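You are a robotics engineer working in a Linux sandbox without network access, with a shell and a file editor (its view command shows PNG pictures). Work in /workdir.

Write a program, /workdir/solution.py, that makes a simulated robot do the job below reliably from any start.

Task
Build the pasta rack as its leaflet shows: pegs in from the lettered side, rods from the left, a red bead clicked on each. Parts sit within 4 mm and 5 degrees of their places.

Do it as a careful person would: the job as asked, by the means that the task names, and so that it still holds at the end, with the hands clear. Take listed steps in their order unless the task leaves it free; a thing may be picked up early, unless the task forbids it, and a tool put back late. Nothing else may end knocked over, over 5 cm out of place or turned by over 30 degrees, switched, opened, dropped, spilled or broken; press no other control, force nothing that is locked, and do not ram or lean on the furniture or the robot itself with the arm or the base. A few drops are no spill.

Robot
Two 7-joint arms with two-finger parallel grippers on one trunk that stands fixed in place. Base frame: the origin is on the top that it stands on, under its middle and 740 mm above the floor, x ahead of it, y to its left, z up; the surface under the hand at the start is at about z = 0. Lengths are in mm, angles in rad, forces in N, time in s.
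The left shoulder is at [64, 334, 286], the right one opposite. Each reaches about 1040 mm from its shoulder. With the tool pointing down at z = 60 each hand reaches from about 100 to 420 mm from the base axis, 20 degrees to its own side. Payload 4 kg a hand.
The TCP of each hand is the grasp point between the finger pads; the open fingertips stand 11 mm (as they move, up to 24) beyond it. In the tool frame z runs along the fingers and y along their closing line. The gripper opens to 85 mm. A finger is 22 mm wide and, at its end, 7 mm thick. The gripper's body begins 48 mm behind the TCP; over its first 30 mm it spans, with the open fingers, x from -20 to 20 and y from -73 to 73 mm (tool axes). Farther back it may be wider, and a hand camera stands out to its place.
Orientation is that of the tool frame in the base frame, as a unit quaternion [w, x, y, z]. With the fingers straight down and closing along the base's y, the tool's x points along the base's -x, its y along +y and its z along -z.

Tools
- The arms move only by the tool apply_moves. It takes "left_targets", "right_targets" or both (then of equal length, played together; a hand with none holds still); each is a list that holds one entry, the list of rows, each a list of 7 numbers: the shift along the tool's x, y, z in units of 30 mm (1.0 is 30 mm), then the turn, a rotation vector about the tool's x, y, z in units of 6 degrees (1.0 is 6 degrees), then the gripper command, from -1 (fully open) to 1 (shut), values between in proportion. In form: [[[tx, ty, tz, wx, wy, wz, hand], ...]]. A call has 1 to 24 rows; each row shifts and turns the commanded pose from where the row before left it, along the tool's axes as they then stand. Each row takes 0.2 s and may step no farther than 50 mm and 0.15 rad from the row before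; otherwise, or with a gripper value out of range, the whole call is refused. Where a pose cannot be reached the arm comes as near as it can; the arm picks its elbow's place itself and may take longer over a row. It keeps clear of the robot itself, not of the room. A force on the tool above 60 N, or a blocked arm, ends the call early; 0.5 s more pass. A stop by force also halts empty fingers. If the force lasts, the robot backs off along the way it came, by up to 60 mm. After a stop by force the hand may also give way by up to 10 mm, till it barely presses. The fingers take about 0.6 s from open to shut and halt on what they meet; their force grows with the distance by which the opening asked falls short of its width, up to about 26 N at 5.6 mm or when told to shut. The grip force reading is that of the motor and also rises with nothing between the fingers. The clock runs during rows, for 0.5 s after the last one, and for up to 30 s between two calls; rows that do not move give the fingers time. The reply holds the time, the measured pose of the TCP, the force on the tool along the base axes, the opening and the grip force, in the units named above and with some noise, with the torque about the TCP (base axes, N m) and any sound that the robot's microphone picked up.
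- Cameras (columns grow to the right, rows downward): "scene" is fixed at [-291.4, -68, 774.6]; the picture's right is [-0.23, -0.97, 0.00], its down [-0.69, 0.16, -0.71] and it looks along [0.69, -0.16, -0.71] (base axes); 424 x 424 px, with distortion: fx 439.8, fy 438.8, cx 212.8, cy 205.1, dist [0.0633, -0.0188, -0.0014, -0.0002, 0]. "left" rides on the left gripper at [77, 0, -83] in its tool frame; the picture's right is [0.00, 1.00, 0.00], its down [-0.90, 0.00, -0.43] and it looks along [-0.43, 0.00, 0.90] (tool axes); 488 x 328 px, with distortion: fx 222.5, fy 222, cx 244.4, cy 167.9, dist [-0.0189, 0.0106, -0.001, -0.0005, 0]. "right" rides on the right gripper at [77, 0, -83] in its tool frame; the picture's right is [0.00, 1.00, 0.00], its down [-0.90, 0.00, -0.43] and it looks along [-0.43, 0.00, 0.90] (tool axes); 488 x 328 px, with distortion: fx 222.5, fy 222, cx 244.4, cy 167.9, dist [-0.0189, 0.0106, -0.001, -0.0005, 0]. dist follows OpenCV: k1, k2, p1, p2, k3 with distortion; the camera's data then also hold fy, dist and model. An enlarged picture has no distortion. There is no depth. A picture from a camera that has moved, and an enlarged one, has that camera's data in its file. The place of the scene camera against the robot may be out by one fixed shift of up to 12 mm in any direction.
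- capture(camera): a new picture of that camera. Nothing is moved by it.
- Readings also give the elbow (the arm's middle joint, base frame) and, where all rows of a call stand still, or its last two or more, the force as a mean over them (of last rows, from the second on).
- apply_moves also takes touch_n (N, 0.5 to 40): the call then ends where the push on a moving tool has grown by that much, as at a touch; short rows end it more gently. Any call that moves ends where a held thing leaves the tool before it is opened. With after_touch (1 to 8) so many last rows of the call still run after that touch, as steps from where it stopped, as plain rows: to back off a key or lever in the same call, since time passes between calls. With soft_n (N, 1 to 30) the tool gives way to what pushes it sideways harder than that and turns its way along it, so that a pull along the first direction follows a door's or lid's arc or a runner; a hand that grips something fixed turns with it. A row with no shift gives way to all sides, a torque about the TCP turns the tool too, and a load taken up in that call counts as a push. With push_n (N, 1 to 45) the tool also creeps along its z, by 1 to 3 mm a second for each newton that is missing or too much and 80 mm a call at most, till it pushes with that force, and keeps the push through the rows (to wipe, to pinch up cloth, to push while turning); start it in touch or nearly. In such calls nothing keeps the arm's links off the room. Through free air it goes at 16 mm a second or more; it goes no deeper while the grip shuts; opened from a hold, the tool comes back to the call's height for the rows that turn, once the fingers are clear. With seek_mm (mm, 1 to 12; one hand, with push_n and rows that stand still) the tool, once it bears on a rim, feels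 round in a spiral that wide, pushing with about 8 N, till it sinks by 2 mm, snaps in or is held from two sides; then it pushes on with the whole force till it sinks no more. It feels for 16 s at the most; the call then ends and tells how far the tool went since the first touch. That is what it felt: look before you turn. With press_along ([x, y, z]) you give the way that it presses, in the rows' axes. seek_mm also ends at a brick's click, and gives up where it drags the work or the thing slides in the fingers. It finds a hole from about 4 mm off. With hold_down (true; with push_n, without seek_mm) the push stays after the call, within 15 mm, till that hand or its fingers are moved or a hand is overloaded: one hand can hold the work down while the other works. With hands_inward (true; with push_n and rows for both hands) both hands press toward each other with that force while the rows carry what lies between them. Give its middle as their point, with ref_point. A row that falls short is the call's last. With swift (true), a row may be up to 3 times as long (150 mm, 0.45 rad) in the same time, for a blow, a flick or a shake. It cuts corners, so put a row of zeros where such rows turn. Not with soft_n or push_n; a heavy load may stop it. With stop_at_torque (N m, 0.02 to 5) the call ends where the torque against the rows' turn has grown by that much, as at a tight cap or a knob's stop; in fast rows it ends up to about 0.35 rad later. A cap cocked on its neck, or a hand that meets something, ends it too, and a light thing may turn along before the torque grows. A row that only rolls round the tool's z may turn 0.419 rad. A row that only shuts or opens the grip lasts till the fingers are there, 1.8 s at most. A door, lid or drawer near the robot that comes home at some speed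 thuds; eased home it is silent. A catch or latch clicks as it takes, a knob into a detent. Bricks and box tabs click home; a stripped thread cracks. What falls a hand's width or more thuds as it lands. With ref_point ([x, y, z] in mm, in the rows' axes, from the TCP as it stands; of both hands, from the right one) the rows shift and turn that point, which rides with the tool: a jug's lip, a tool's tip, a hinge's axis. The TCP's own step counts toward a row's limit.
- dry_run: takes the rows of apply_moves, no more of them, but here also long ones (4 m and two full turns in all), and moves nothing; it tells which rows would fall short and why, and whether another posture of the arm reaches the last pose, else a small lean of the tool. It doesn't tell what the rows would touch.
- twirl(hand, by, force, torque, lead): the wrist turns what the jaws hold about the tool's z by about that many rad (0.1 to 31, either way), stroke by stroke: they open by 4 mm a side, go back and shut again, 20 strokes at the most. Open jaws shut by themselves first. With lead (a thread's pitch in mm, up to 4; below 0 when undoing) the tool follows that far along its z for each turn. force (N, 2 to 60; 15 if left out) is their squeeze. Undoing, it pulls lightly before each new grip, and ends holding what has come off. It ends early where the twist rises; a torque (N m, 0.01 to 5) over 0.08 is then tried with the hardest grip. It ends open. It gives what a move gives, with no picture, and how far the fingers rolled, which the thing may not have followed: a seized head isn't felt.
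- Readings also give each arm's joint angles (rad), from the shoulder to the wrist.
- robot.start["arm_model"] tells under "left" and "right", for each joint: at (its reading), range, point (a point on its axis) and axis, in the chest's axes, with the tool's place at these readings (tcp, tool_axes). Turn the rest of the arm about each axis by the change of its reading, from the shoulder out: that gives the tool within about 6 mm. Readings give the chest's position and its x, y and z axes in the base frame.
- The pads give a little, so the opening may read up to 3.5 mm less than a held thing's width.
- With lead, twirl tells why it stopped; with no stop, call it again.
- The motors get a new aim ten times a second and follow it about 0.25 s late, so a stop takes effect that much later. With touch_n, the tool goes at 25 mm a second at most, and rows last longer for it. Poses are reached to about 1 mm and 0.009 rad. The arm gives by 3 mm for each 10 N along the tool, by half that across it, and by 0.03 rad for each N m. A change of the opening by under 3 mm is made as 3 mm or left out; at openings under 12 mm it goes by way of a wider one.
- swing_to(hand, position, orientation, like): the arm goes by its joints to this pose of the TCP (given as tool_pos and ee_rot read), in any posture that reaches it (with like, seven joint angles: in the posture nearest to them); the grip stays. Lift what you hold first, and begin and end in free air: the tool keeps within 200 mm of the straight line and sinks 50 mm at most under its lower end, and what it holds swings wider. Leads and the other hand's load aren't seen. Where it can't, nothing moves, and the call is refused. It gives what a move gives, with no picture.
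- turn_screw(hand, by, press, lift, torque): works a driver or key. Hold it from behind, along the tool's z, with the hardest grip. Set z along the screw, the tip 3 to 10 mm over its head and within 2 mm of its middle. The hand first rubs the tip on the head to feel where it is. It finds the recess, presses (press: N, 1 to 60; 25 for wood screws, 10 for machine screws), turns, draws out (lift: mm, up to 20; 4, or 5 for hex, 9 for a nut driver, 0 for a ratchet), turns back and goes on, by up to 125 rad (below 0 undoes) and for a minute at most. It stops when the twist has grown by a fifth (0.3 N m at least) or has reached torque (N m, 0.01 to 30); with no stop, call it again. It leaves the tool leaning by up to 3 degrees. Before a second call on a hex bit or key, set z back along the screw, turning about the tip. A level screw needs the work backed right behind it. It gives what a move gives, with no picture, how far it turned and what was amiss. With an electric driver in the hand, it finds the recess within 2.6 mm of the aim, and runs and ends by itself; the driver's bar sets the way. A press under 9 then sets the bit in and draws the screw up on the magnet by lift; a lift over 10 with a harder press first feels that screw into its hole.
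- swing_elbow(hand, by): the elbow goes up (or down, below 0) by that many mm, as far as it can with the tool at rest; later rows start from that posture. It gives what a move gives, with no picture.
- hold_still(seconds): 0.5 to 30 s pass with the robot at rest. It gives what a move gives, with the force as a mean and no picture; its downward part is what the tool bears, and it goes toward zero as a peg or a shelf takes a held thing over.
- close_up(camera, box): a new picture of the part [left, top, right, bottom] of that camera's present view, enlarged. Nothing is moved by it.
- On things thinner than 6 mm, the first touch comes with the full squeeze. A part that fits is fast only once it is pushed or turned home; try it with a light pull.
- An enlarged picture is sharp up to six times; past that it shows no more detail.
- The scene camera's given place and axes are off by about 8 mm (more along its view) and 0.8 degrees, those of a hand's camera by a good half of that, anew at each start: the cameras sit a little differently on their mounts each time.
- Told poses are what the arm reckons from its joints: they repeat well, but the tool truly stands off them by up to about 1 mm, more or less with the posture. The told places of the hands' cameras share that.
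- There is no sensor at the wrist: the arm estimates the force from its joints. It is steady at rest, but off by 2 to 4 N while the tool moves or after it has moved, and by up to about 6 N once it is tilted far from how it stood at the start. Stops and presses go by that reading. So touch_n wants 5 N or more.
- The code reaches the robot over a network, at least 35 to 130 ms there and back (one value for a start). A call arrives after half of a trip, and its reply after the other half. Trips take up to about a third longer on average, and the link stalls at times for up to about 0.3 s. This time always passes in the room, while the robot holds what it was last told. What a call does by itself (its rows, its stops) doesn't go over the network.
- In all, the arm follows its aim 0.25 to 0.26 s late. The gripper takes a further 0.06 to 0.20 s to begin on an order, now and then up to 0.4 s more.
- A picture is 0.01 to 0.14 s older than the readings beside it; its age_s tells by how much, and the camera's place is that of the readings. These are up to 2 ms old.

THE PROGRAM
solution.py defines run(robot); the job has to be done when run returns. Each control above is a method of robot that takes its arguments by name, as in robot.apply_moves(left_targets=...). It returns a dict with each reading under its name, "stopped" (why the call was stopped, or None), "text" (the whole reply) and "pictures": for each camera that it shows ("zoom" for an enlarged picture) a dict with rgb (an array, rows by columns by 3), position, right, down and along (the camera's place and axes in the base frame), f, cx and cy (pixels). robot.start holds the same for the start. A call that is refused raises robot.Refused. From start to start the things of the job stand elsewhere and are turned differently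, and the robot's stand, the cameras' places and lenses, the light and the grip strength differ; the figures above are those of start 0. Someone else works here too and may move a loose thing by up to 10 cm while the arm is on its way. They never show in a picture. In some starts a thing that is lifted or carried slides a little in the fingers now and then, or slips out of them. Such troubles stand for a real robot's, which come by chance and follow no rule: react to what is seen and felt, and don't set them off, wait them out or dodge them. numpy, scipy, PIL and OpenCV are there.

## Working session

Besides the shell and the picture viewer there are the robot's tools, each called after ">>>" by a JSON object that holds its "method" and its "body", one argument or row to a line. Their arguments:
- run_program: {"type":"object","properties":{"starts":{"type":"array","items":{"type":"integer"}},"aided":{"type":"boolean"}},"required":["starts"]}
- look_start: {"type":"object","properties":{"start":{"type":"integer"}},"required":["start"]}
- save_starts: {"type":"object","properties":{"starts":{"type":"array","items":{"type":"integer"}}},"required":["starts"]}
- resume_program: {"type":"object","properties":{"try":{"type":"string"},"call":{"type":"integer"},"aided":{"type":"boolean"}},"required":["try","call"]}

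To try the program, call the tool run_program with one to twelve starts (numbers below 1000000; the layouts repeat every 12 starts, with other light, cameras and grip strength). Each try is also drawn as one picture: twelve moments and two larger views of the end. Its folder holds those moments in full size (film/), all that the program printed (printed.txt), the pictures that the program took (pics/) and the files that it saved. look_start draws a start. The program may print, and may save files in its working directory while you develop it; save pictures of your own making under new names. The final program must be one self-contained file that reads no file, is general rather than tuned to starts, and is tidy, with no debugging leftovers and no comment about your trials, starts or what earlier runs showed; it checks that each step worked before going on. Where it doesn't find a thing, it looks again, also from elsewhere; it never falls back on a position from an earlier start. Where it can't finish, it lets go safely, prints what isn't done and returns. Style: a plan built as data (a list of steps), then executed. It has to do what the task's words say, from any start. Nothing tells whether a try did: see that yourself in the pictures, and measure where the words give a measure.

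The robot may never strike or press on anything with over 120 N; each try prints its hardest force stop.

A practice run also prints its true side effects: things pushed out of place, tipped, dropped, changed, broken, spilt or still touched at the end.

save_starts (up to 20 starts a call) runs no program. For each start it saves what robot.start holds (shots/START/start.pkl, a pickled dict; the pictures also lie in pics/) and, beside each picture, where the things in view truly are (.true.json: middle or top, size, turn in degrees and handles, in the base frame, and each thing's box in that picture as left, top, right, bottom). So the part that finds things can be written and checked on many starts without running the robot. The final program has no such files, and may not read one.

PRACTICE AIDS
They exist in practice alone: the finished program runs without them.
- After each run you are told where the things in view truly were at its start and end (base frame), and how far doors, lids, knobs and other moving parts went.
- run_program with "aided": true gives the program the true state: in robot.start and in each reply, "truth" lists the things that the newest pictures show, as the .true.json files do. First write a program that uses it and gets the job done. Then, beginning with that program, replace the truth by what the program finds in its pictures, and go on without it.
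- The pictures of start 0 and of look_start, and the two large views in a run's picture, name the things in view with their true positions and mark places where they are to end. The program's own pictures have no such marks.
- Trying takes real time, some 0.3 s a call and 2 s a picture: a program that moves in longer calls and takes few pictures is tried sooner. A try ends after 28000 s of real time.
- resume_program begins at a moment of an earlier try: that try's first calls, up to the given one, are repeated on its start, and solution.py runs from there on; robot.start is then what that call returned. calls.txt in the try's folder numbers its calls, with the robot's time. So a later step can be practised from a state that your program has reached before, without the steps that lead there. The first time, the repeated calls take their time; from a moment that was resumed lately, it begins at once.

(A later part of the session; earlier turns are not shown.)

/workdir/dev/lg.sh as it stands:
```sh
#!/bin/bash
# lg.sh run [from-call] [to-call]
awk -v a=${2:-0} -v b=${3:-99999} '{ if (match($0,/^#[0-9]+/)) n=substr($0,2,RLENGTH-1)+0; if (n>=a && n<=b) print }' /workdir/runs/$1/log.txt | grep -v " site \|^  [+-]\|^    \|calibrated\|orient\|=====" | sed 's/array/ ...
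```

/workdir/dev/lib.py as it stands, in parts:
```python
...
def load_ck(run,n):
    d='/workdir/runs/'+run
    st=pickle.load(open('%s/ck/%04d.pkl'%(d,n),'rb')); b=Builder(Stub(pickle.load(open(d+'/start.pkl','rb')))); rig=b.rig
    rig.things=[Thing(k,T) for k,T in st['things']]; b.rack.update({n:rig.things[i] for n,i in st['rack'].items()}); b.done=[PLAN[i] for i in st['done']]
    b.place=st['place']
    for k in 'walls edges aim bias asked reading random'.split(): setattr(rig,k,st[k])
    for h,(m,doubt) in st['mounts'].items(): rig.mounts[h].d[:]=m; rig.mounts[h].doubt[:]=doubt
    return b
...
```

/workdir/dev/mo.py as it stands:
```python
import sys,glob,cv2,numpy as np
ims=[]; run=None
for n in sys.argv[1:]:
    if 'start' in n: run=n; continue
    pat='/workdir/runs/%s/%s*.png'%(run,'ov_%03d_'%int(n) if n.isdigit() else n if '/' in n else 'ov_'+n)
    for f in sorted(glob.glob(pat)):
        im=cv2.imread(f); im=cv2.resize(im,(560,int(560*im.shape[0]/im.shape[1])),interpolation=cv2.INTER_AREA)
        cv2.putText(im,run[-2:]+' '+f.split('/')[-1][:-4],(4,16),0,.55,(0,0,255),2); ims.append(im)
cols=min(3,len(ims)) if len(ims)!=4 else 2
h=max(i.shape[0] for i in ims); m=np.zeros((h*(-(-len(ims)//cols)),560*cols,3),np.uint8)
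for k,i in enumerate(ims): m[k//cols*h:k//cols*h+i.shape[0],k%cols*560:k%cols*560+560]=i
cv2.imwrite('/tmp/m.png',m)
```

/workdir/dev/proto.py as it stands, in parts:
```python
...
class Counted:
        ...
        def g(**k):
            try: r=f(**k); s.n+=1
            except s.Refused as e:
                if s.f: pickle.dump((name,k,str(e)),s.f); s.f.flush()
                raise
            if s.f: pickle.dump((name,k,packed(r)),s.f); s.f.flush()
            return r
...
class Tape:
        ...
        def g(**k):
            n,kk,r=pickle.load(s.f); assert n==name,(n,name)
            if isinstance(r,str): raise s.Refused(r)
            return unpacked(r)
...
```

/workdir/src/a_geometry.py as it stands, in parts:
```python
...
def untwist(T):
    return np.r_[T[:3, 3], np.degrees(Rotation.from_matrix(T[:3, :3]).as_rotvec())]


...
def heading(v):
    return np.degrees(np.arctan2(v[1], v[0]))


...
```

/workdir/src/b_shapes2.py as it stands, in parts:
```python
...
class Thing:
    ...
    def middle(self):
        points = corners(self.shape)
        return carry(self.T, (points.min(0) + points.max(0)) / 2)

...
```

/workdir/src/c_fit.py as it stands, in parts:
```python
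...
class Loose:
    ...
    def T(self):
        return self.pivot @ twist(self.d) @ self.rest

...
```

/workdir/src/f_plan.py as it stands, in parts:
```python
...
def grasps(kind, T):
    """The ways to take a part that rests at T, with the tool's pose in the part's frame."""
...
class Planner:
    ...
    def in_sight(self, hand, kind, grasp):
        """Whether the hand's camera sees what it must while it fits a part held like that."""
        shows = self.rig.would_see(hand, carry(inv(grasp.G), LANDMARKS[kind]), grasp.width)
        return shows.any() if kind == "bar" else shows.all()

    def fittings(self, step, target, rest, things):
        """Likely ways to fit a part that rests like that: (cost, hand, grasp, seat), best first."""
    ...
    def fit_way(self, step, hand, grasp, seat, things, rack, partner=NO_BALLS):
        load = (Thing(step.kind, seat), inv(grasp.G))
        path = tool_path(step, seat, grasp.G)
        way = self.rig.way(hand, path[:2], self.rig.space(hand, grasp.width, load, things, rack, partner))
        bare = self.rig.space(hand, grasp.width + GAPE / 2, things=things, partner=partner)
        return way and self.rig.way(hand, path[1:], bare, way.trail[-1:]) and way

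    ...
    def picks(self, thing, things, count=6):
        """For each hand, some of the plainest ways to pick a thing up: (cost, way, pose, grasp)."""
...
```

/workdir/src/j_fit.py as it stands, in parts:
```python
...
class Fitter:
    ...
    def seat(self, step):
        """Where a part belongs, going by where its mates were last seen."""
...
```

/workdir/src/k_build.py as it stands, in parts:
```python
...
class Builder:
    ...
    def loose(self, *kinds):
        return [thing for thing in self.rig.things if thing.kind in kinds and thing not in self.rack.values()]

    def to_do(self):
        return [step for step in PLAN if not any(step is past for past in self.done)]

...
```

View /tmp/m.png

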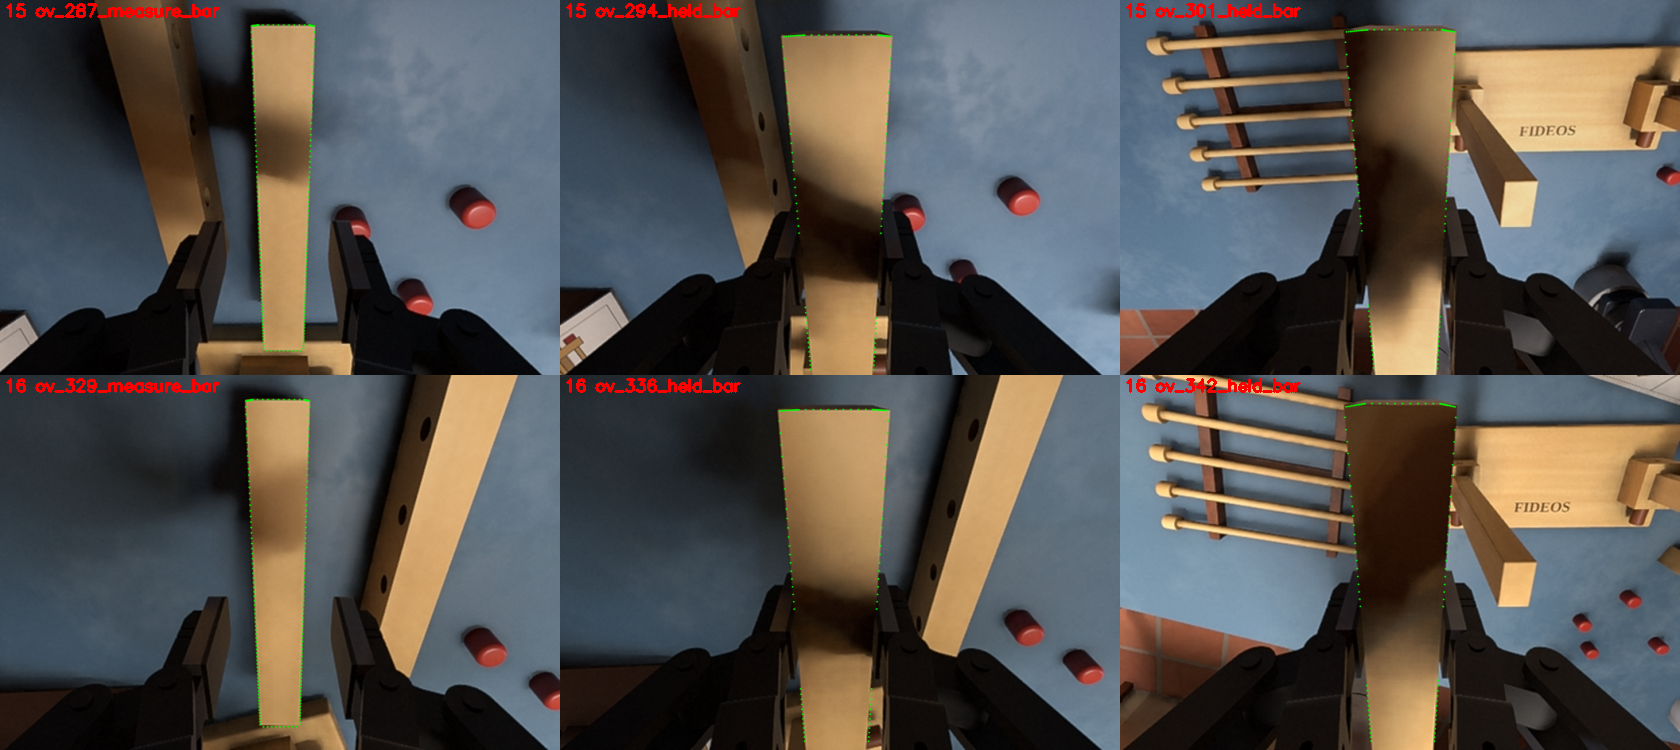

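```bash
cd /workdir; W=130 dev/lg.sh 037_start13 150 258 | grep -a "sink\|seated\|held\|fetch"; echo; W=150 dev/lg.sh 037_start21 632 652; echo; W=130 dev/lg.sh 037_start17 535 585; python dev/mo.py 037_start21 $(ls runs/037_start21 | grep "ov_6[45]._held_bead" | head -2 | cut -c4-6) 037_start13 269 272 037_start17 $(ls runs/037_start17 | grep "ov_5[4-7]._measure_bar" | head -2 | cut -c4-6)
```

```text
#167 held foot sup 0.99 0.99 n 244 [-0.16 -0.04 0.78 -0.49 -0.28 -0.05] 
#193 STEP left post sink 444.1
#193 fetch left post ('left', 47, ([ 17., -0., 139.]), ([ 461., -156., 9.]))
#207 held post sup 1.00 0.99 n 94 [ 0.04 0.23 0.23 -0.15 0.02 0.14] 
#212 held post sup 1.00 1.00 n 48 [ 0.16 0.11 0.08 -0.07 0.02 0.07] 
#214 sink 0.6 t=482.9 pos [342.3 215.5 157.6] F [2.1 0.8 1.3] open 30.1 37.6 | TOUCH14 | []
#217 seated left post (True, ([-0.03, 0.05, -0. , -0.06, -0.17, 0.03]), ([-0.03, 0.05, -0. , -0.06, -0.17, 0.03]))
#217 STEP right post sink 485.9
#217 fetch right post ('right', 38, ([18., 0., 82.]), ([ 594., -193., 9.]))
#229 held post sup 1.00 1.00 n 62 [ 0.36 0.27 0.3 -0.02 0.14 0.02] 
#240 held post sup 1.00 0.99 n 68 [0.37 0.28 0.37 0.01 0.13 0.07] 
#242 sink 1.0 t=529.3 pos [383.3 -9.2 103.2] F [-2.3 -3.6 -0.1] open 30.1 38.2 | TOUCH14 | []
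#245 seated right post (True, ([ 0.1 , -0.09, -0. , -0.08, 0.29, -0.02]), ([ 0.1 , -0.09, -0. , -0.08, 0.29, -0.02]))
#245 fetch left peg ('left', 27, ([ 10., 18., -21.]), ([ 379., -274., 8.]))

#633 grip t=1033.4 pos [ 470. -269.5 29. ] F [-0.9 -0.2 1.1] open 21.8 32.2 
#635 lifted t=1036.0 pos [ 470.2 -269.4 99.9] F [-0.9 0.2 0. ] open 21.8 32.5 
#636 held bead sup 0.99 0.99 n 30 [-0.85 0.07 0.84 -0.01 -0.02 0. ] 
#639 measure foot sup 0.99 0.97 n 42 [ 4.58 0.62 0. 0. 0. -2.88] WIDE
#644 measure bar sup 0.99 0.96 n 79 [ 4.82 0.18 -0.27 0.47 -0.25 0.31] 
#646 backed t=1051.9 pos [227.4 331.6 263.2] F [-1.5 0.1 1.9] open 0.0 22.8 
#647 measure bar sup 0.99 0.98 n 72 [ 6.57 0.64 -0.19 0.47 0.14 0.48] 
#649 measure bar sup 0.96 0.78 n 64 [ 4.62 -1.01 -0.07 0.16 -0.01 0.67] 
#649 held bead sup 1.00 1.00 n 15 [-0.48 0. -0.24 -0. -0.01 0. ] 
#650 TROUBLE the bead can't be made out in the fingers

#535 ground (0, '')
#538 grip t=986.3 pos [111.5 734.4 26.9] F [-1.7 -0.7 0.4] open 9.6 35.3 
#540 lifted t=988.6 pos [111.2 734.6 96.7] F [-0.4 -0.6 -0.6] open 9.6 36.5 
#541 held rod sup 1.00 1.00 n 31 [-0.33 -0.04 0.04 0.07 -0.12 -0.06] 
#543 refused left [-0.79 0.21 -0.17 1.4 0.66 0.37 -1.67] -> [-1.03 0.33 -0.12 1.44 1.34 -0.35 -1.12] [569.7 791.1 586.1] [580.39 8
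#550 measure foot sup 0.64 0.55 n 460 [0.33 0.43 0. 0. 0. 0.09] 
#552 measure bar sup 0.98 0.91 n 328 [-0.8 -0.04 0.2 0.1 -0.31 0.23] 
#552 held rod sup 0.97 0.92 n 67 [-0.31 -0.04 0.04 0.02 -0.11 -0.01] 
#557 pushed t=1015.2 pos [218.4 582.1 278.9] F [-1.9 3.5 -1.7] open 10.0 36.4 
#558 measure bar sup 0.96 0.90 n 319 [ 9.47 -9.42 0.39 -0.48 1.2 4.5 ] WIDE
#558 inside [ 12. -6.2 128.2]
#560 measure bar sup 0.99 0.96 n 317 [ 2.87 -11.59 -0.14 0.19 -0.32 3.88] WIDE
#561 measure foot sup 0.66 0.61 n 400 [-4.19 -3.46 0. 0. 0. 3.28] WIDE
#563 measure bar sup 0.99 0.94 n 327 [-0.59 -0.55 0.07 0.09 -0.35 0.47] 
#564 held rod sup 0.98 0.95 n 104 [ 1.6 0.23 -0.21 -0.54 0.57 0.47] 
#568 pushed t=1026.5 pos [199.8 567.7 278.3] F [-0.7 -0.1 -1.3] open 9.6 35.8 
#569 measure bar sup 0.98 0.90 n 326 [ 1.54 -0.16 0.08 0.05 0.07 0.49] 
#569 inside [ 12. 9.96 112.04]
#570 pushed t=1029.5 pos [207.4 536.6 277.6] F [0.4 0.6 0.9] open 9.6 35.8 | TOUCH11 | []
#571 measure bar sup 0.99 0.96 n 335 [ 2.75 -0.95 0.13 -0.16 -0.91 1.09] 
#571 inside [51.96 39.88 82.12]
#573 measure bar sup 0.99 0.96 n 303 [ 5.67 -2.6 0.17 0.07 -0.34 -0.69] 
#574 measure foot sup 0.63 0.60 n 396 [ 1.61 -5.6 0. 0. 0. 1.17] WIDE
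#576 measure bar sup 0.97 0.88 n 320 [-0.21 -0.22 0. 0.16 -0.33 -1.72] 
#577 held rod sup 0.99 0.96 n 106 [ 6.99 0.22 -0.62 -0.4 0.09 0.34] WIDE
#579 pushed t=1039.0 pos [197.8 566.6 274.1] F [-0.8 -0.5 -0.1] open 9.6 36.0 
#580 measure bar sup 0.99 0.96 n 320 [-0.15 -0.04 -0.12 0.08 -0.31 -0.34] 
#580 inside [ 12. 9.96 112.04]
#581 pushed t=1041.9 pos [207.3 529.2 275.5] F [-4.2 6. 1.4] open 9.6 35.7 
#582 measure bar sup 0.98 0.96 n 318 [18.73 0.08 0.32 0.49 0.43 2.38] WIDE
#582 inside [51.96 25.08 96.92]
#584 measure bar sup 0.99 0.96 n 271 [11.2 -2.4 0.35 0.01 -0.34 -0.37] 
#585 measure foot sup 0.59 0.53 n 436 [ 3. -11.79 0. 0. 0. 0.73] WIDE
```

View /tmp/m.png

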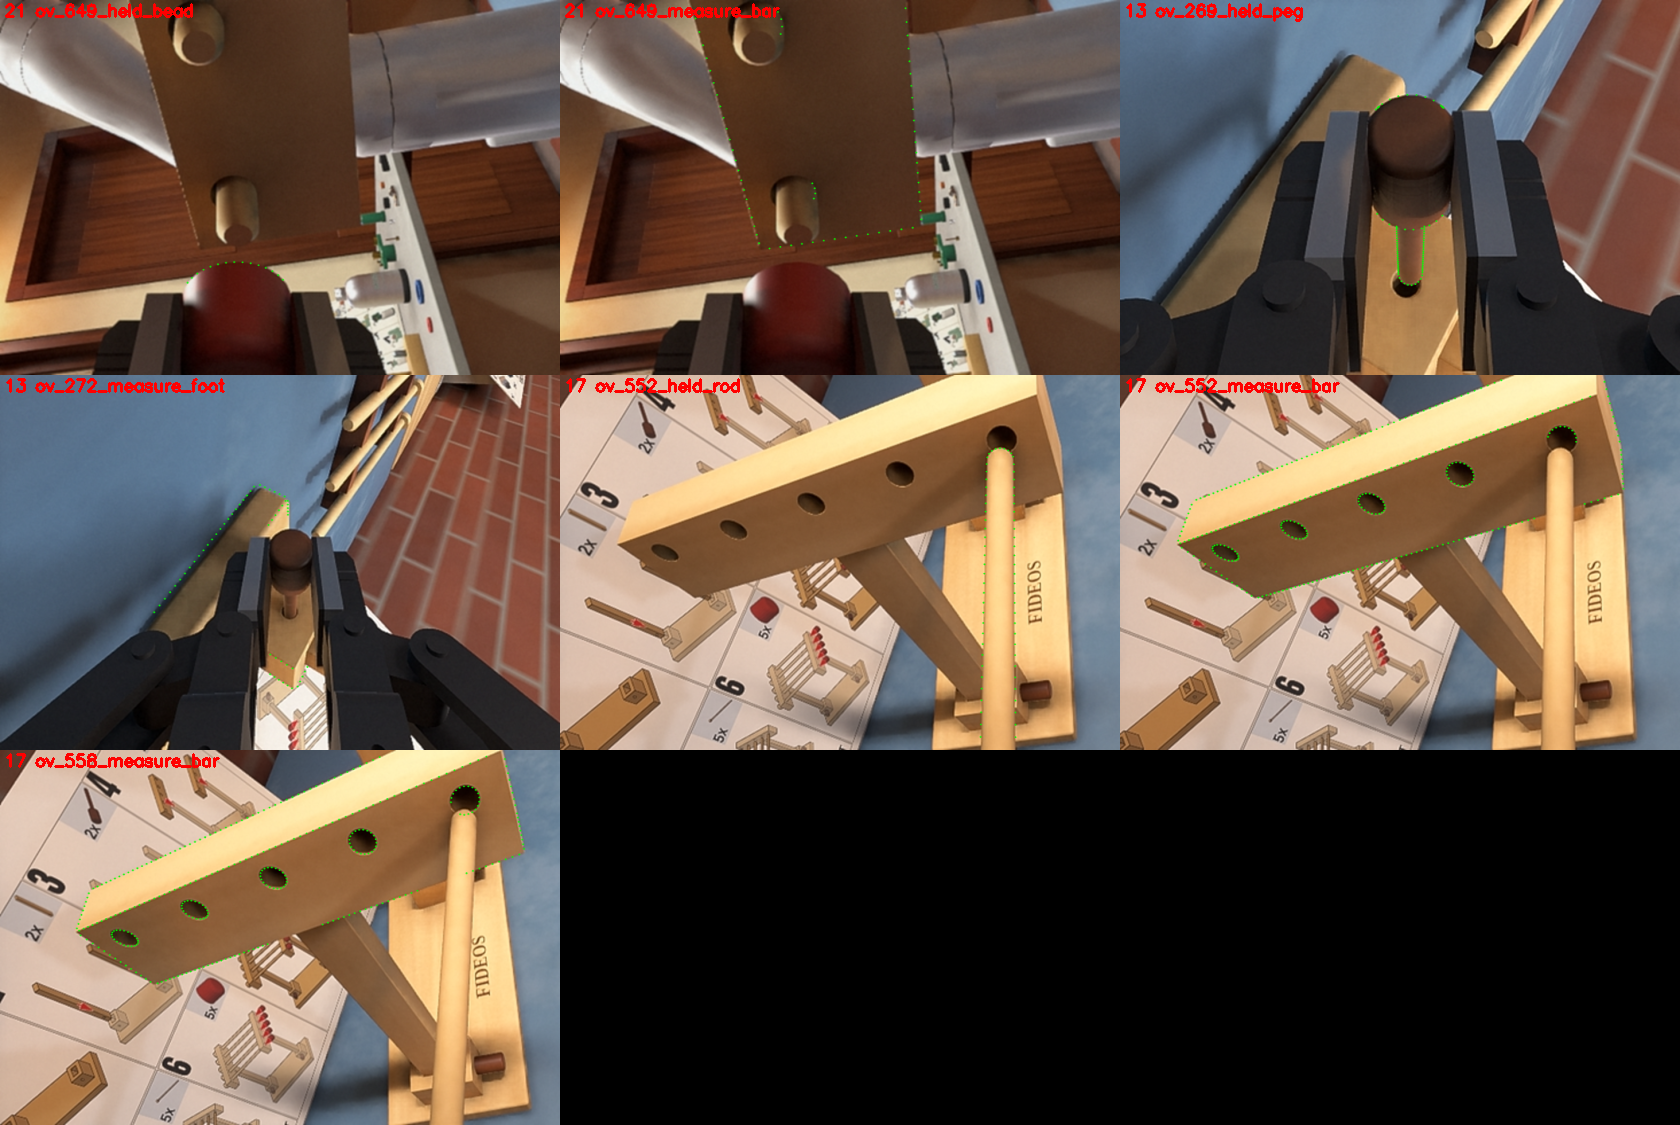

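```bash
cd /workdir; sed -n '548,560p' runs/037_start17/calls.txt | cut -c1-200; ls runs/037_start17/film; grep -a "STEP\|site" runs/037_start17/log.txt | sed 's/array//; s/np.float64//' | cut -c1-140 | awk '/STEP/ || !/None/' | head -30; cat > /tmp/t7.py <<'EOF'
exec(open('/workdir/dev/lib.py').read())
import os
run='037_start17'
print(sorted(os.listdir('/workdir/runs/'+run+'/ck')))
b=load_ck(run,int(sys.argv[1]))
for t in b.rig.things: print(t.kind,t.middle.round(), round(heading(t.T[:3,0])))
EOF
python /tmp/t7.py $(ls runs/037_start17/ck | awk -F. '$1<535' | tail -1 | cut -c1-4 | sed 's/^0*//')
```

```text
548 1005.7 s swing_to
549 1007.7 s swing_to
550 1007.8 s close_up
551 1010.3 s apply_moves
552 1010.4 s close_up
553 1011.5 s apply_moves
554 1012.3 s apply_moves
555 1013.0 s apply_moves
556 1013.8 s apply_moves
557 1015.2 s apply_moves
558 1015.2 s close_up
559 1017.9 s apply_moves
560 1018.1 s close_up
00_0s.png
01_46s.png
02_129s.png
03_224s.png
04_399s.png
05_613s.png
06_938s.png
07_1157s.png
08_1425s.png
09_1814s.png
10_2512s.png
11_2815s.png
#0 STEP look at the table survey 0.0
#139 STEP foot stand 308.8
#139 site (2, ([390.,  60., -80.]), '', (-8, -8, -1.5), (122.095427067692), 3)
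#139 site (5, ([360., 330., -80.]), '', (-8, -8, -1.5), (107.55647249235003), 2)
#139 site (6, ([360., 210., -80.]), '', (-8, -8, -1.5), (115.72761875710503), 3)
#139 site (7, ([300., 300., -90.]), '', (-8, -8, -1.5), (110.63786358594831), 2)
#139 site (9, ([270.,  60., -90.]), '', (-8, -8, -1.5), (137.83582933670183), 4)
#217 STEP foot stand 468.7
#247 STEP left post sink 524.8
#291 STEP right post sink 589.4
#316 STEP left peg thread 629.8
#362 STEP right peg thread 695.5
#404 STEP left cross bar sink 758.3
#427 STEP right cross bar sink 788.4
#473 STEP right cross bar sink 866.9
#507 STEP rod 1 thread 926.0
#642 STEP rod 1 thread 1119.4
#837 STEP rod 1 thread 1421.9
#959 STEP rod 1 thread 1579.6
#1064 STEP rod 1 thread 1855.5
#1184 STEP rod 1 thread 2141.2
#1309 STEP rod 1 thread 2415.4
#1425 STEP rod 1 thread 2680.3
['0000.pkl', '0139.pkl', '0217.pkl', '0247.pkl', '0291.pkl', '0316.pkl', '0362.pkl', '0404.pkl', '0427.pkl', '0473.pkl', '0507.pkl', '0642.pkl', '0837.pkl', '0959.pkl', '1064.pkl', '1184.pkl', '1309.pkl', '1425.pkl']
foot [359. 329.  27.] -80
leaflet [578. 376. 132.] -94
rod [370. 697.  18.] 0
rod [328. 714.  18.] 0
rod [200. 764.  18.] 0
rod [242. 748.  18.] 0
rod [285. 731.  18.] 0
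rest [286. 732.   7.] 68
bar [339. 442. 253.] -80
post [380. 216. 135.] -80
post [339. 442. 135.] -80
bead [146.  -5.  10.] 0
bead [112. -91.  10.] 0
bead [244. 117.  10.] 0
bead [106. 180.  10.] 120
bead [198.  88.  10.] 0
peg [369. 214.  39.] -141
peg [328. 440.  39.] -141
bar [380. 216. 253.] -80
```

```bash
cd /workdir; for s in 12 14 23; do echo == $s; grep -a "STEP\|move\|fetch\|TROUBLE" runs/037_start$s/log.txt | sed 's/array//g; s/np.float64//; s/  */ /g' | cut -c1-110 | head -27 | grep -v "post\|look at"; done
```

```text
== 12
#151 STEP foot stand 324.9
#151 move ('bead', 'right', 0, ([ 499., -479., 10.]), ([285., 45., 10.]))
#161 TROUBLE the fingers did not get hold of the bead
#168 STEP foot stand 381.8
#168 move ('bead', 'right', 0, ([ 444., -442., 10.]), ([285., 45., 10.]))
#188 move ('foot', 'right', 0, ([ 344., -319., 27.]), ([ 390., -300., 27.]))
#332 STEP left peg thread 681.6
#332 move ('bar', 'right', 27, ([ 889., -306., 22.]), ([ 735., -405., 22.]))
#347 TROUBLE something unknown lies in the hand's way
#367 STEP left peg thread 734.1
#367 fetch left peg ('right', 27, ([ 20., 0., -21.]), ([ 681., -564., 8.]))
#398 STEP right peg thread 771.7
#398 move ('bar', 'right', 15, ([ 735., -405., 22.]), ([ 645., -675., 22.]))
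#417 move ('bar', 'right', 15, ([ 646., -676., 22.]), ([ 555., -720., 22.]))
#435 move ('bar', 'right', 0, ([ 608., -436., 22.]), ([ 690., -405., 22.]))
#454 move ('bar', 'right', 0, ([ 690., -406., 22.]), ([ 645., -495., 22.]))
#472 TROUBLE no peg can be brought to its seat
#479 STEP right peg thread 888.7
#479 move ('bar', 'right', 15, ([ 645., -496., 22.]), ([ 645., -675., 22.]))
#498 move ('bar', 'right', 15, ([ 646., -676., 22.]), ([ 735., -450., 22.]))
== 14
#120 STEP foot stand 272.9
#120 move ('foot', 'left', 0, ([175., 62., 27.]), ([390., 30., 27.]))
#209 STEP left peg thread 459.5
#209 move ('peg', 'right', 27, ([ 285., -444., 8.]), ([ 375., -495., 8.]))
#230 fetch left peg ('left', 38, ([ 15., 13., -23.]), ([ 376., -497., 8.]))
#244 TROUBLE no way to the seat of the left peg
#264 STEP left peg thread 542.3
#264 move ('peg', 'right', 47, ([ 187., -423., 8.]), ([ 465., -405., 8.]))
#284 fetch left peg ('right', 27, ([ 20., 0., -21.]), ([ 466., -406., 8.]))
#316 STEP right peg thread 625.8
#316 move ('bar', 'right', 38, ([ 310., -249., 22.]), ([ 510., -360., 22.]))
#336 move ('bar', 'right', 15, ([ 389., -261., 21.]), ([ 600., -225., 21.]))
#341 TROUBLE something unknown lies in the hand's way
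#392 STEP right peg thread 773.1
#392 move ('bar', 'right', 15, ([ 387., -260., 21.]), ([ 600., -225., 21.]))
#412 move ('bead', 'left', 15, ([ 220., -351., 10.]), ([ 330., -270., 10.]))
#436 move ('bead', 'right', 15, ([ 330., -270., 10.]), ([ 420., -405., 10.]))
#457 move ('bead', 'right', 0, ([ 421., -407., 10.]), ([ 420., -540., 10.]))
#475 TROUBLE no peg can be brought to its seat
#485 STEP right peg thread 913.5
#485 move ('bead', 'right', 0, ([ 421., -542., 10.]), ([ 555., -540., 10.]))
#503 move ('bar', 'right', 0, ([ 511., -360., 22.]), ([ 420., -360., 22.]))
== 23
#153 STEP foot stand 286.6
#153 move ('foot', 'right', 0, ([299., 212., 27.]), ([330., 210., 27.]))
#282 STEP left peg thread 553.3
#282 move ('bar', 'left', 0, ([184., -65., 22.]), ([ 240., -225., 22.]))
#304 move ('bar', 'left', 0, ([ 241., -225., 22.]), ([ 195., -180., 22.]))
#314 TROUBLE a part slipped out of the fingers
#342 STEP left peg thread 659.2
#342 move ('bar', 'left', 0, ([ 242., -229., 22.]), ([ 195., -180., 22.]))
#372 move ('bar', 'left', 15, ([ 195., -179., 22.]), ([ 285., -270., 22.]))
#392 move ('bar', 'left', 0, ([ 285., -269., 22.]), ([ 195., -180., 22.]))
#413 move ('bar', 'left', 0, ([ 195., -180., 22.]), ([ 285., -270., 22.]))
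#432 TROUBLE no peg can be brought to its seat
#438 STEP left peg thread 813.4
#438 TROUBLE no peg can be brought to its seat
#441 STEP left peg thread 813.4
#441 move ('bar', 'left', 0, ([ 285., -270., 22.]), ([ 195., -180., 22.]))
#465 move ('bar', 'left', 0, ([ 195., -180., 22.]), ([ 285., -270., 22.]))
#487 move ('bar', 'left', 0, ([ 285., -270., 22.]), ([ 240., -180., 22.]))
#506 move ('bar', 'left', 0, ([ 240., -180., 22.]), ([ 285., -225., 22.]))
#524 TROUBLE no peg can be brought to its seat
#530 STEP left peg thread 960.2
```

```bash
cd /workdir; cat src/g_chart.py
```

```text
# ------------------------------------------------------------------ charting the table

CELL, CORNER, CHART = 3.0, np.array([-420.0, -1080.0]), (528, 720)
PLOTS = CORNER + CELL * (4 * np.stack(np.indices(np.array(CHART) // 4), -1) + 1.5)


def off_colour(rgb):
    """For each pixel, how surely it shows wood or red, and how surely anything but the blue table."""
    rgb = cv2.GaussianBlur(rgb.astype(np.float32), (0, 0), 0.7)
    red, green, blue = np.log(rgb + 8).transpose(2, 0, 1)
    table = blue - red > min(0.1, np.percentile(blue - red, 90))
    nearby = [cv2.blur(part * table, (61, 61)) for part in (blue - red, np.float32(1))]
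    tint = (nearby[0] + 0.02 * np.median((blue - red)[table])) / (nearby[1] + 0.02)
    glare = np.clip((rgb[..., 0] - 235) / 12, 0, 1) * np.clip((red - blue) / 0.05 + 0.5, 0, 1)
    warm = np.maximum(np.clip((tint - 0.2 - (blue - red)) / 0.4, 0, 1), glare)
    pale = np.clip((np.median((green - red)[table]) - 0.08 - (green - red)) / 0.15, 0, 1)
    return np.dstack([warm, np.maximum(warm, pale)]).astype(np.float32)


def screening(things):
    """Those of the things that are tall enough to hide parts of the table."""
    return [thing for thing in things if thing.middle[2] > 60]


def regard(view, z, screens):
    """Where each plot, at height z, lies in a view, and how well it shows there past the robot and the screens."""
    points = np.dstack([PLOTS, np.full(PLOTS.shape[:2], z)])
    seen, eye = carry(inv(view.camera), points), view.camera[:3, 3]
    uv = view.pixels(seen)
    shows = view.inside(uv)
    shows[shows] = ~view.hides(seen[shows], 3) & ~behind_boxes(eye, points[shows], boxes_of(screens), 3)
    distance = np.linalg.norm(seen, axis=-1)
    return uv, cv2.erode(shows.astype(np.uint8), np.ones((3, 3))) * ((eye[2] - z) / distance) ** 2 * (500 / distance) ** 2


def layer(views, z, screens=()):
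    """Maps of the plane at height z: the two shares of off colour, and how well each cell was seen."""
    total, weight = np.zeros((*CHART, 2), np.float32), np.zeros(CHART, np.float32)
    for view in views:
        uv, worth = (cv2.resize(a.astype(np.float32), CHART[::-1], interpolation=how)
                     for a, how in zip(regard(view, z, screens), (cv2.INTER_LINEAR, cv2.INTER_NEAREST)))
        total += cv2.remap(off_colour(view.rgb), uv, None, cv2.INTER_LINEAR) * worth[..., None]
        weight += worth
    return total / (weight[..., None] + 1e-6), weight


def table_sides(views):
    """The four sides of as much of the table as was seen, as (outward normal, offset); the robot's side comes first."""
    shares, weight = layer(views, 0)
    table = cv2.morphologyEx(((shares[..., 1] < 0.4) & (weight > 0)).astype(np.uint8), cv2.MORPH_OPEN, np.ones((9, 9)))
    _, labels, stats, _ = cv2.connectedComponentsWithStats(table)
    table = (table > 0) & (stats[:, cv2.CC_STAT_AREA] > 2000)[labels]
    beyond = cv2.dilate(((shares[..., 1] > 0.6) & (weight > 0)).astype(np.uint8), np.ones((7, 7))) > 0
    cells, rim = (CORNER + CELL * np.argwhere(mask) for mask in (table, table & beyond))

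    def sides(angle):
        normals = turn(Z, angle)[:2, :2].T
        normals = np.vstack([normals, -normals])
        return normals, np.percentile(cells[::17] @ normals.T, 99.8, axis=0)

    def agreement(angle):
        normals, offsets = sides(angle)
        return np.exp(-((rim @ normals.T - offsets) / 15) ** 2).sum()

    normals, offsets = sides(max(np.arange(0, 90, 0.5), key=agreement))
    across = np.argmin(offsets[:2] + offsets[2:])
    near = across if normals[across, 0] < 0 else across + 2
    return [(np.r_[normals[k % 4], 0], offsets[k % 4] + 3) for k in range(near, near + 4)]


# ------------------------------------------------------------------ finding things in the charts

Lie = namedtuple("Lie", "T z period handicap")
LYING = facing((0, 0, 0), X, Z)
LIES = {"leaflet": [Lie(pose(), 10, 360, -0.4)], "foot": [Lie(pose(), 16, 180, 0)], "rest": [Lie(pose(), 7, 180, -0.1)],
        "rod": [Lie(shift(z=18.5) @ LYING, 18.5, 360, 0), Lie(shift(z=10) @ turn(Y, 1.06) @ LYING, 8, 360, 0.04)],
        "bar": [Lie(pose(), 40, 180, 0), Lie(shift(z=BAR_SIDE) @ LYING, 26, 180, 0.1)],
        "post": [Lie(shift(z=9) @ LYING, 16, 180, 0), Lie(shift(z=15) @ turn(X, 90) @ LYING, 28, 180, 0.1)],
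        "bead": [Lie(pose(), 16, 1, 0), Lie(shift(z=11) @ LYING, 11, 360, 0.08)],
        "peg": [Lie(shift(z=8) @ LYING, 8, 360, -0.1)]}


def section(thing, z, points):
    """Which of the points on the table lie under the thing's section at height z."""
    points = carry(inv(thing.T), np.concatenate([points, np.full((*points.shape[:-1], 1), z)], -1))
    if thing.shape.rounds:
        return np.any([(np.linalg.norm(points[..., :2], axis=-1) < radius) & (points[..., 2] > low) & (points[..., 2] < high)
                       for radius, low, high in thing.shape.rounds], 0)
    return np.any([(np.abs(points - centre) < half).all(-1) for centre, half in thing.shape.boxes], 0)


def blot(chart, thing, margin, value):
    """Fills a chart's cells that lie under a thing's lower parts."""
    signs = np.array(list(itertools.product((-1, 1), repeat=3)))
    for centre, half in thing.shape.boxes:
        points = carry(thing.T, centre + (half + margin) * signs)
        if points[:, 2].min() < 60:
            cv2.fillConvexPoly(chart, cv2.convexHull(np.round((points[:, :2] - CORNER) / CELL).astype(np.int32)[:, ::-1].copy()), value)


def hints(kind, lie, shares, count):
    """The likeliest poses of a thing that lies like that: its section is filled, and some views show bare table round it."""
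    rest = moved(lie.T, -Thing(kind, lie.T).middle * (1, 1, 0))
    radius = np.linalg.norm(carry(rest, corners(SHAPES[kind]))[:, :2], axis=1).max()
    reach = int(radius / CELL) + 6
    inside = section(Thing(kind, rest), lie.z, CELL / 3 * (np.stack(np.indices((6 * reach + 3,) * 2), -1) - 3 * reach - 1))
    away = cv2.distanceTransform((~inside).astype(np.uint8), cv2.DIST_L2, 3) * CELL / 3
    ring = (away > 3) & (away < 12)
    patterns = [cv2.blur((mask / mask.sum()).astype(np.float32), (3, 3)) * 9 for mask in (inside, ring)]
    charts = 2 * shares, -np.clip(1.6 * shares - 0.6, 0, 1)
    best, yaws = np.full(CHART, -9, np.float32), np.zeros(CHART)
    for yaw in np.arange(0, lie.period, min(300 / radius, 15)):
        warp = cv2.getRotationMatrix2D((3 * reach + 1,) * 2, yaw, 1)
        score = sum(cv2.filter2D(chart, -1, cv2.warpAffine(pattern, warp, pattern.shape)[1::3, 1::3].copy())
                    for chart, pattern in zip(charts, patterns)) - 1
        yaws[score > best], best = yaw, np.maximum(score, best)
    found = []
    while len(found) < count and best.max() > 0.2 + lie.handicap:
        cell = np.unravel_index(best.argmax(), CHART)
        found.append((best[cell], on_table(*(CORNER + CELL * np.array(cell)), yaws[cell]) @ rest))
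        best[cell] = -9
        blot(best, Thing(kind, found[-1][1]), 10, -9)
    return found


def best_views(views, thing, count):
    """The views that show most of a thing's outline, and show it largest."""
    def worth(view):
        seen = carry(view.of(thing.T), thing.shape.outline(inv(view.of(thing.T))[:3, 3])[0][::4])
        shows = view.inside(view.pixels(seen), 4) & ~view.hides(seen)
        return (shows.sum() / max(len(shows), 1)) ** 2 * view.f[0] / np.linalg.norm(view.camera[:3, 3] - thing.middle)
    return sorted(views, key=worth)[::-1][:count]


def sights_of(thing, loose, views, things):
    """The sights of a thing at a loose pose, with the other things in the way."""
    return [Sight(view, thing.shape, lambda view=view: view.of(loose.T),
                  [(t.shape, lambda T=view.of(t.T): T, -0.3) for t in things if t is not thing]) for view in views]


def overlap(a, b):
    """How deep two things reach into each other."""
    balls = filling_balls((a, a.T))
    return -min(box_gaps(box, balls[:, :3], balls[:, 3]).min() for box in placed_boxes(b.shape, b.T))


def candidates(kind, count, views, known, sides):
    """Things of a kind that the views may show beside the known ones, each with a mark for how well it fits them."""
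    found, cells = [], CORNER + CELL * np.stack(np.indices(CHART), -1)
    table = np.all([cells @ normal[:2] < offset - 12 for normal, offset in sides], 0)
    for lie in LIES[kind]:
        shares, weight = layer(views, lie.z, screening(known))
        shares = np.where((weight > 0) & table, shares[..., int(kind == "leaflet")], 0.35).astype(np.float32)
        for thing in known:
            if {kind, thing.kind} != {"rod", "rest"}:
                blot(shares, thing, 3, 0.1)
            if thing.kind == "leaflet":
                blot(shares, Thing("leaflet", thing.T @ shift(y=100)), 3, 0.1)
        for score, T in hints(kind, lie, shares, count + 3):
            thing = Thing(kind, T)
            chosen, pivot = best_views(views, thing, 4), pose(thing.middle)
            for yaw in (0, 180)[:1 + (lie.period == 360)]:
                loose = Loose(pivot @ turn(Z, yaw) @ inv(pivot) @ T, (8, 8, 0, 0, 0, 20 if kind == "bead" else 4), pivot)
                result = fit(sights_of(thing, loose, chosen, known), [loose], (9, 6, 4, 2.5, 1.5))
                if result.count >= 20:
                    found.append((score + (result.support + result.weakest) / 2 - lie.handicap, Thing(kind, loose.T), score, result))
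    return found


Tell = namedtuple("Tell", "flip grain level patches")
TELLS = {"foot": Tell(turn(Z, 180), 4, 0.22, [((0, -40, PLATE), 55 * X, 16 * Y)]),
         "post": Tell(shift(z=POST_LENGTH) @ turn(X, 180), 7, 0.36, [((0, side * 15, POST_HOLE), side * 9 * Z, 6.5 * X) for side in (-1, 1)]),
         "bar": Tell(shift(z=BAR_HEIGHT) @ turn(X, 180), 11, 0.42, [((side * BAR_SIDE, 0, BAR_HOLE_Z), side * 98 * Y, 5 * Z) for side in (-1, 1)]),
         "bead": Tell(shift(z=BEAD_LENGTH) @ turn(X, 180), 9, 0.38, [((0, 0, 0), 6 * Y, 6 * X)])}


def darkness(view, thing, T, things):
    """How dark a thing's holes or letters are in a view, for each patch that would show them if it lay at T."""
    found, tell = [], TELLS[thing.kind]
    for centre, a, b in tell.patches:
        shares = np.stack(np.meshgrid(*(np.linspace(-1, 1, 2 * int(np.linalg.norm(v)) + 1) for v in (a, b))), -1).reshape(-1, 2)
        points, eye = carry(T, centre + shares @ (a, b)), view.camera[:3, 3]
        seen, slant = carry(inv(view.camera), points), unit(eye - points.mean(0)) @ T[:3, :3] @ unit(np.cross(a, b))
        if slant > 0.35 and slant * tell.grain * view.f[0] > 3 * abs(seen[:, 2].mean()):
            shows = view.inside(view.pixels(seen)) & ~view.hides(seen)
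            shows &= ~behind_boxes(eye, points, boxes_of(t for t in things if t is not thing), 1)
            if shows.mean() > 0.85:
                low, high = np.percentile(sample(view.rgb, view.pixels(seen[shows]))[:, 0], (5, 75))
                found.append(1 - low / (high + 1))
    return found
```

```bash
cd /workdir; cat > /tmp/t8.py <<'EOF'
exec(open('/workdir/dev/lib.py').read())
for run,n in (('037_start12',398),('037_start14',316),('037_start23',282)):
    b=load_ck(run,n); rig=b.rig; pl=b.planner; step=b.to_do()[0]; target=b.fitter.seat(step); rack=list(b.rack.values())
    print(run,step.name,untwist(b.rack['foot'].T)[[0,1,5]].round(),'shoulders',[a.shoulder.round() for a in rig.arms.values()])
    print([(t.kind,tuple(t.middle[:2].round().astype(int).tolist())) for t in rig.things if t not in rack and t.kind!='rod'])
    for peg in b.loose('peg'):
        t0=time.time()
        fs=pl.fittings(step,target,peg.T,[t for t in rig.things if t is not peg])
        ok=[(h,g.tilt,round(c,1)) for c,h,g,s in fs if pl.fit_way(step,h,g,s,rig.things,rack)]
        print(' peg',peg.middle.round(),round(heading(peg.T[:3,2])),'fittings',len(fs),'ok',Counter((h,t) for h,t,c in ok))
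        print('   picks',[(w.hand,g.tilt) for c,w,T,g in pl.picks(peg,rig.things)],'alone',[(w.hand,g.tilt) for c,w,T,g in pl.picks(peg,[])],time.time()-t0)
    print(len(grasps('peg',peg.T)),[(g.tilt,int(np.sign(g.G[2,2])),int(np.sign(g.G[2,0])),[pl.in_sight('left','peg',g)]) for g in grasps('peg',peg.T)])
EOF
OMP_NUM_THREADS=1 python /tmp/t8.py 2>&1 | sed 's/np.//g; s/array//g'
```

```text
037_start12 right peg [ 381. -298.   79.] shoulders [([ 60., 330., 286.]), ([  60., -330.,  286.])]
[('leaflet', (599, -36)), ('rest', (178, -109)), ('bar', (608, -436)), ('bar', (735, -405)), ('bead', (389, -614)), ('bead', (443, -522)), ('bead', (540, -511)), ('bead', (285, 45)), ('peg', (768, -606)), ('bead', (537, -400))]
 peg [ 768. -606.    8.] 66 fittings 22 ok Counter({('right', 27): 7, ('right', 38): 5, ('right', 15): 4, ('right', 47): 2})
   picks [] alone [] 0.9005749225616455
22 [(0, 0, 1, [True_]), (0, 0, -1, [True_]), (15, 1, 1, [True_]), (15, 1, -1, [True_]), (15, -1, 1, [True_]), (15, -1, -1, [False_]), (27, 1, 1, [True_]), (27, 1, -1, [True_]), (27, -1, 1, [True_]), (27, -1, -1, [False_]), (38, 1, 1, [True_]), (38, 1, -1, [True_]), (38, -1, 1, [True_]), (38, -1, -1, [False_]), (47, 1, 1, [True_]), (47, 1, -1, [True_]), (47, -1, 1, [True_]), (47, -1, -1, [False_]), (55, 1, 1, [True_]), (55, 1, -1, [True_]), (55, -1, 1, [True_]), (55, -1, -1, [False_])]
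037_start14 right peg [391.  30. -90.] shoulders [([ 60., 330., 286.]), ([  60., -330.,  286.])]
[('leaflet', (587, 163)), ('rest', (272, 419)), ('bar', (310, -249)), ('bar', (389, -261)), ('bead', (229, -139)), ('bead', (212, -267)), ('bead', (31, -234)), ('bead', (133, -156)), ('bead', (220, -351)), ('peg', (328, -454))]
 peg [ 328. -454.    8.] -57 fittings 0 ok Counter()
   picks [] alone [] 0.0005526542663574219
0 []
037_start23 left peg [331. 211. -80.] shoulders [([ 60., 330., 286.]), ([  60., -330.,  286.])]
[('leaflet', (531, 16)), ('rest', (524, 467)), ('bar', (98, -21)), ('bar', (184, -65)), ('bead', (-105, 53)), ('bead', (30, 173)), ('bead', (43, 118)), ('bead', (97, 72)), ('bead', (134, 135)), ('peg', (18, -206)), ('peg', (35, -155))]
 peg [  18. -206.    8.] -66 fittings 45 ok Counter({('right', 27): 4, ('right', 15): 4, ('left', 27): 2, ('right', 38): 1, ('left', 15): 1})
   picks [] alone [] 1.109346628189087
 peg [  35. -155.    8.] -46 fittings 45 ok Counter({('right', 27): 4, ('right', 15): 4, ('left', 27): 2, ('right', 38): 1, ('left', 15): 1})
   picks [] alone [] 1.3404409885406494
22 [(0, 0, 1, [True_]), (0, 0, -1, [True_]), (15, 1, 1, [True_]), (15, 1, -1, [True_]), (15, -1, 1, [True_]), (15, -1, -1, [False_]), (27, 1, 1, [True_]), (27, 1, -1, [True_]), (27, -1, 1, [True_]), (27, -1, -1, [False_]), (38, 1, 1, [True_]), (38, 1, -1, [True_]), (38, -1, 1, [True_]), (38, -1, -1, [False_]), (47, 1, 1, [True_]), (47, 1, -1, [True_]), (47, -1, 1, [True_]), (47, -1, -1, [False_]), (55, 1, 1, [True_]), (55, 1, -1, [True_]), (55, -1, 1, [True_]), (55, -1, -1, [False_])]
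```

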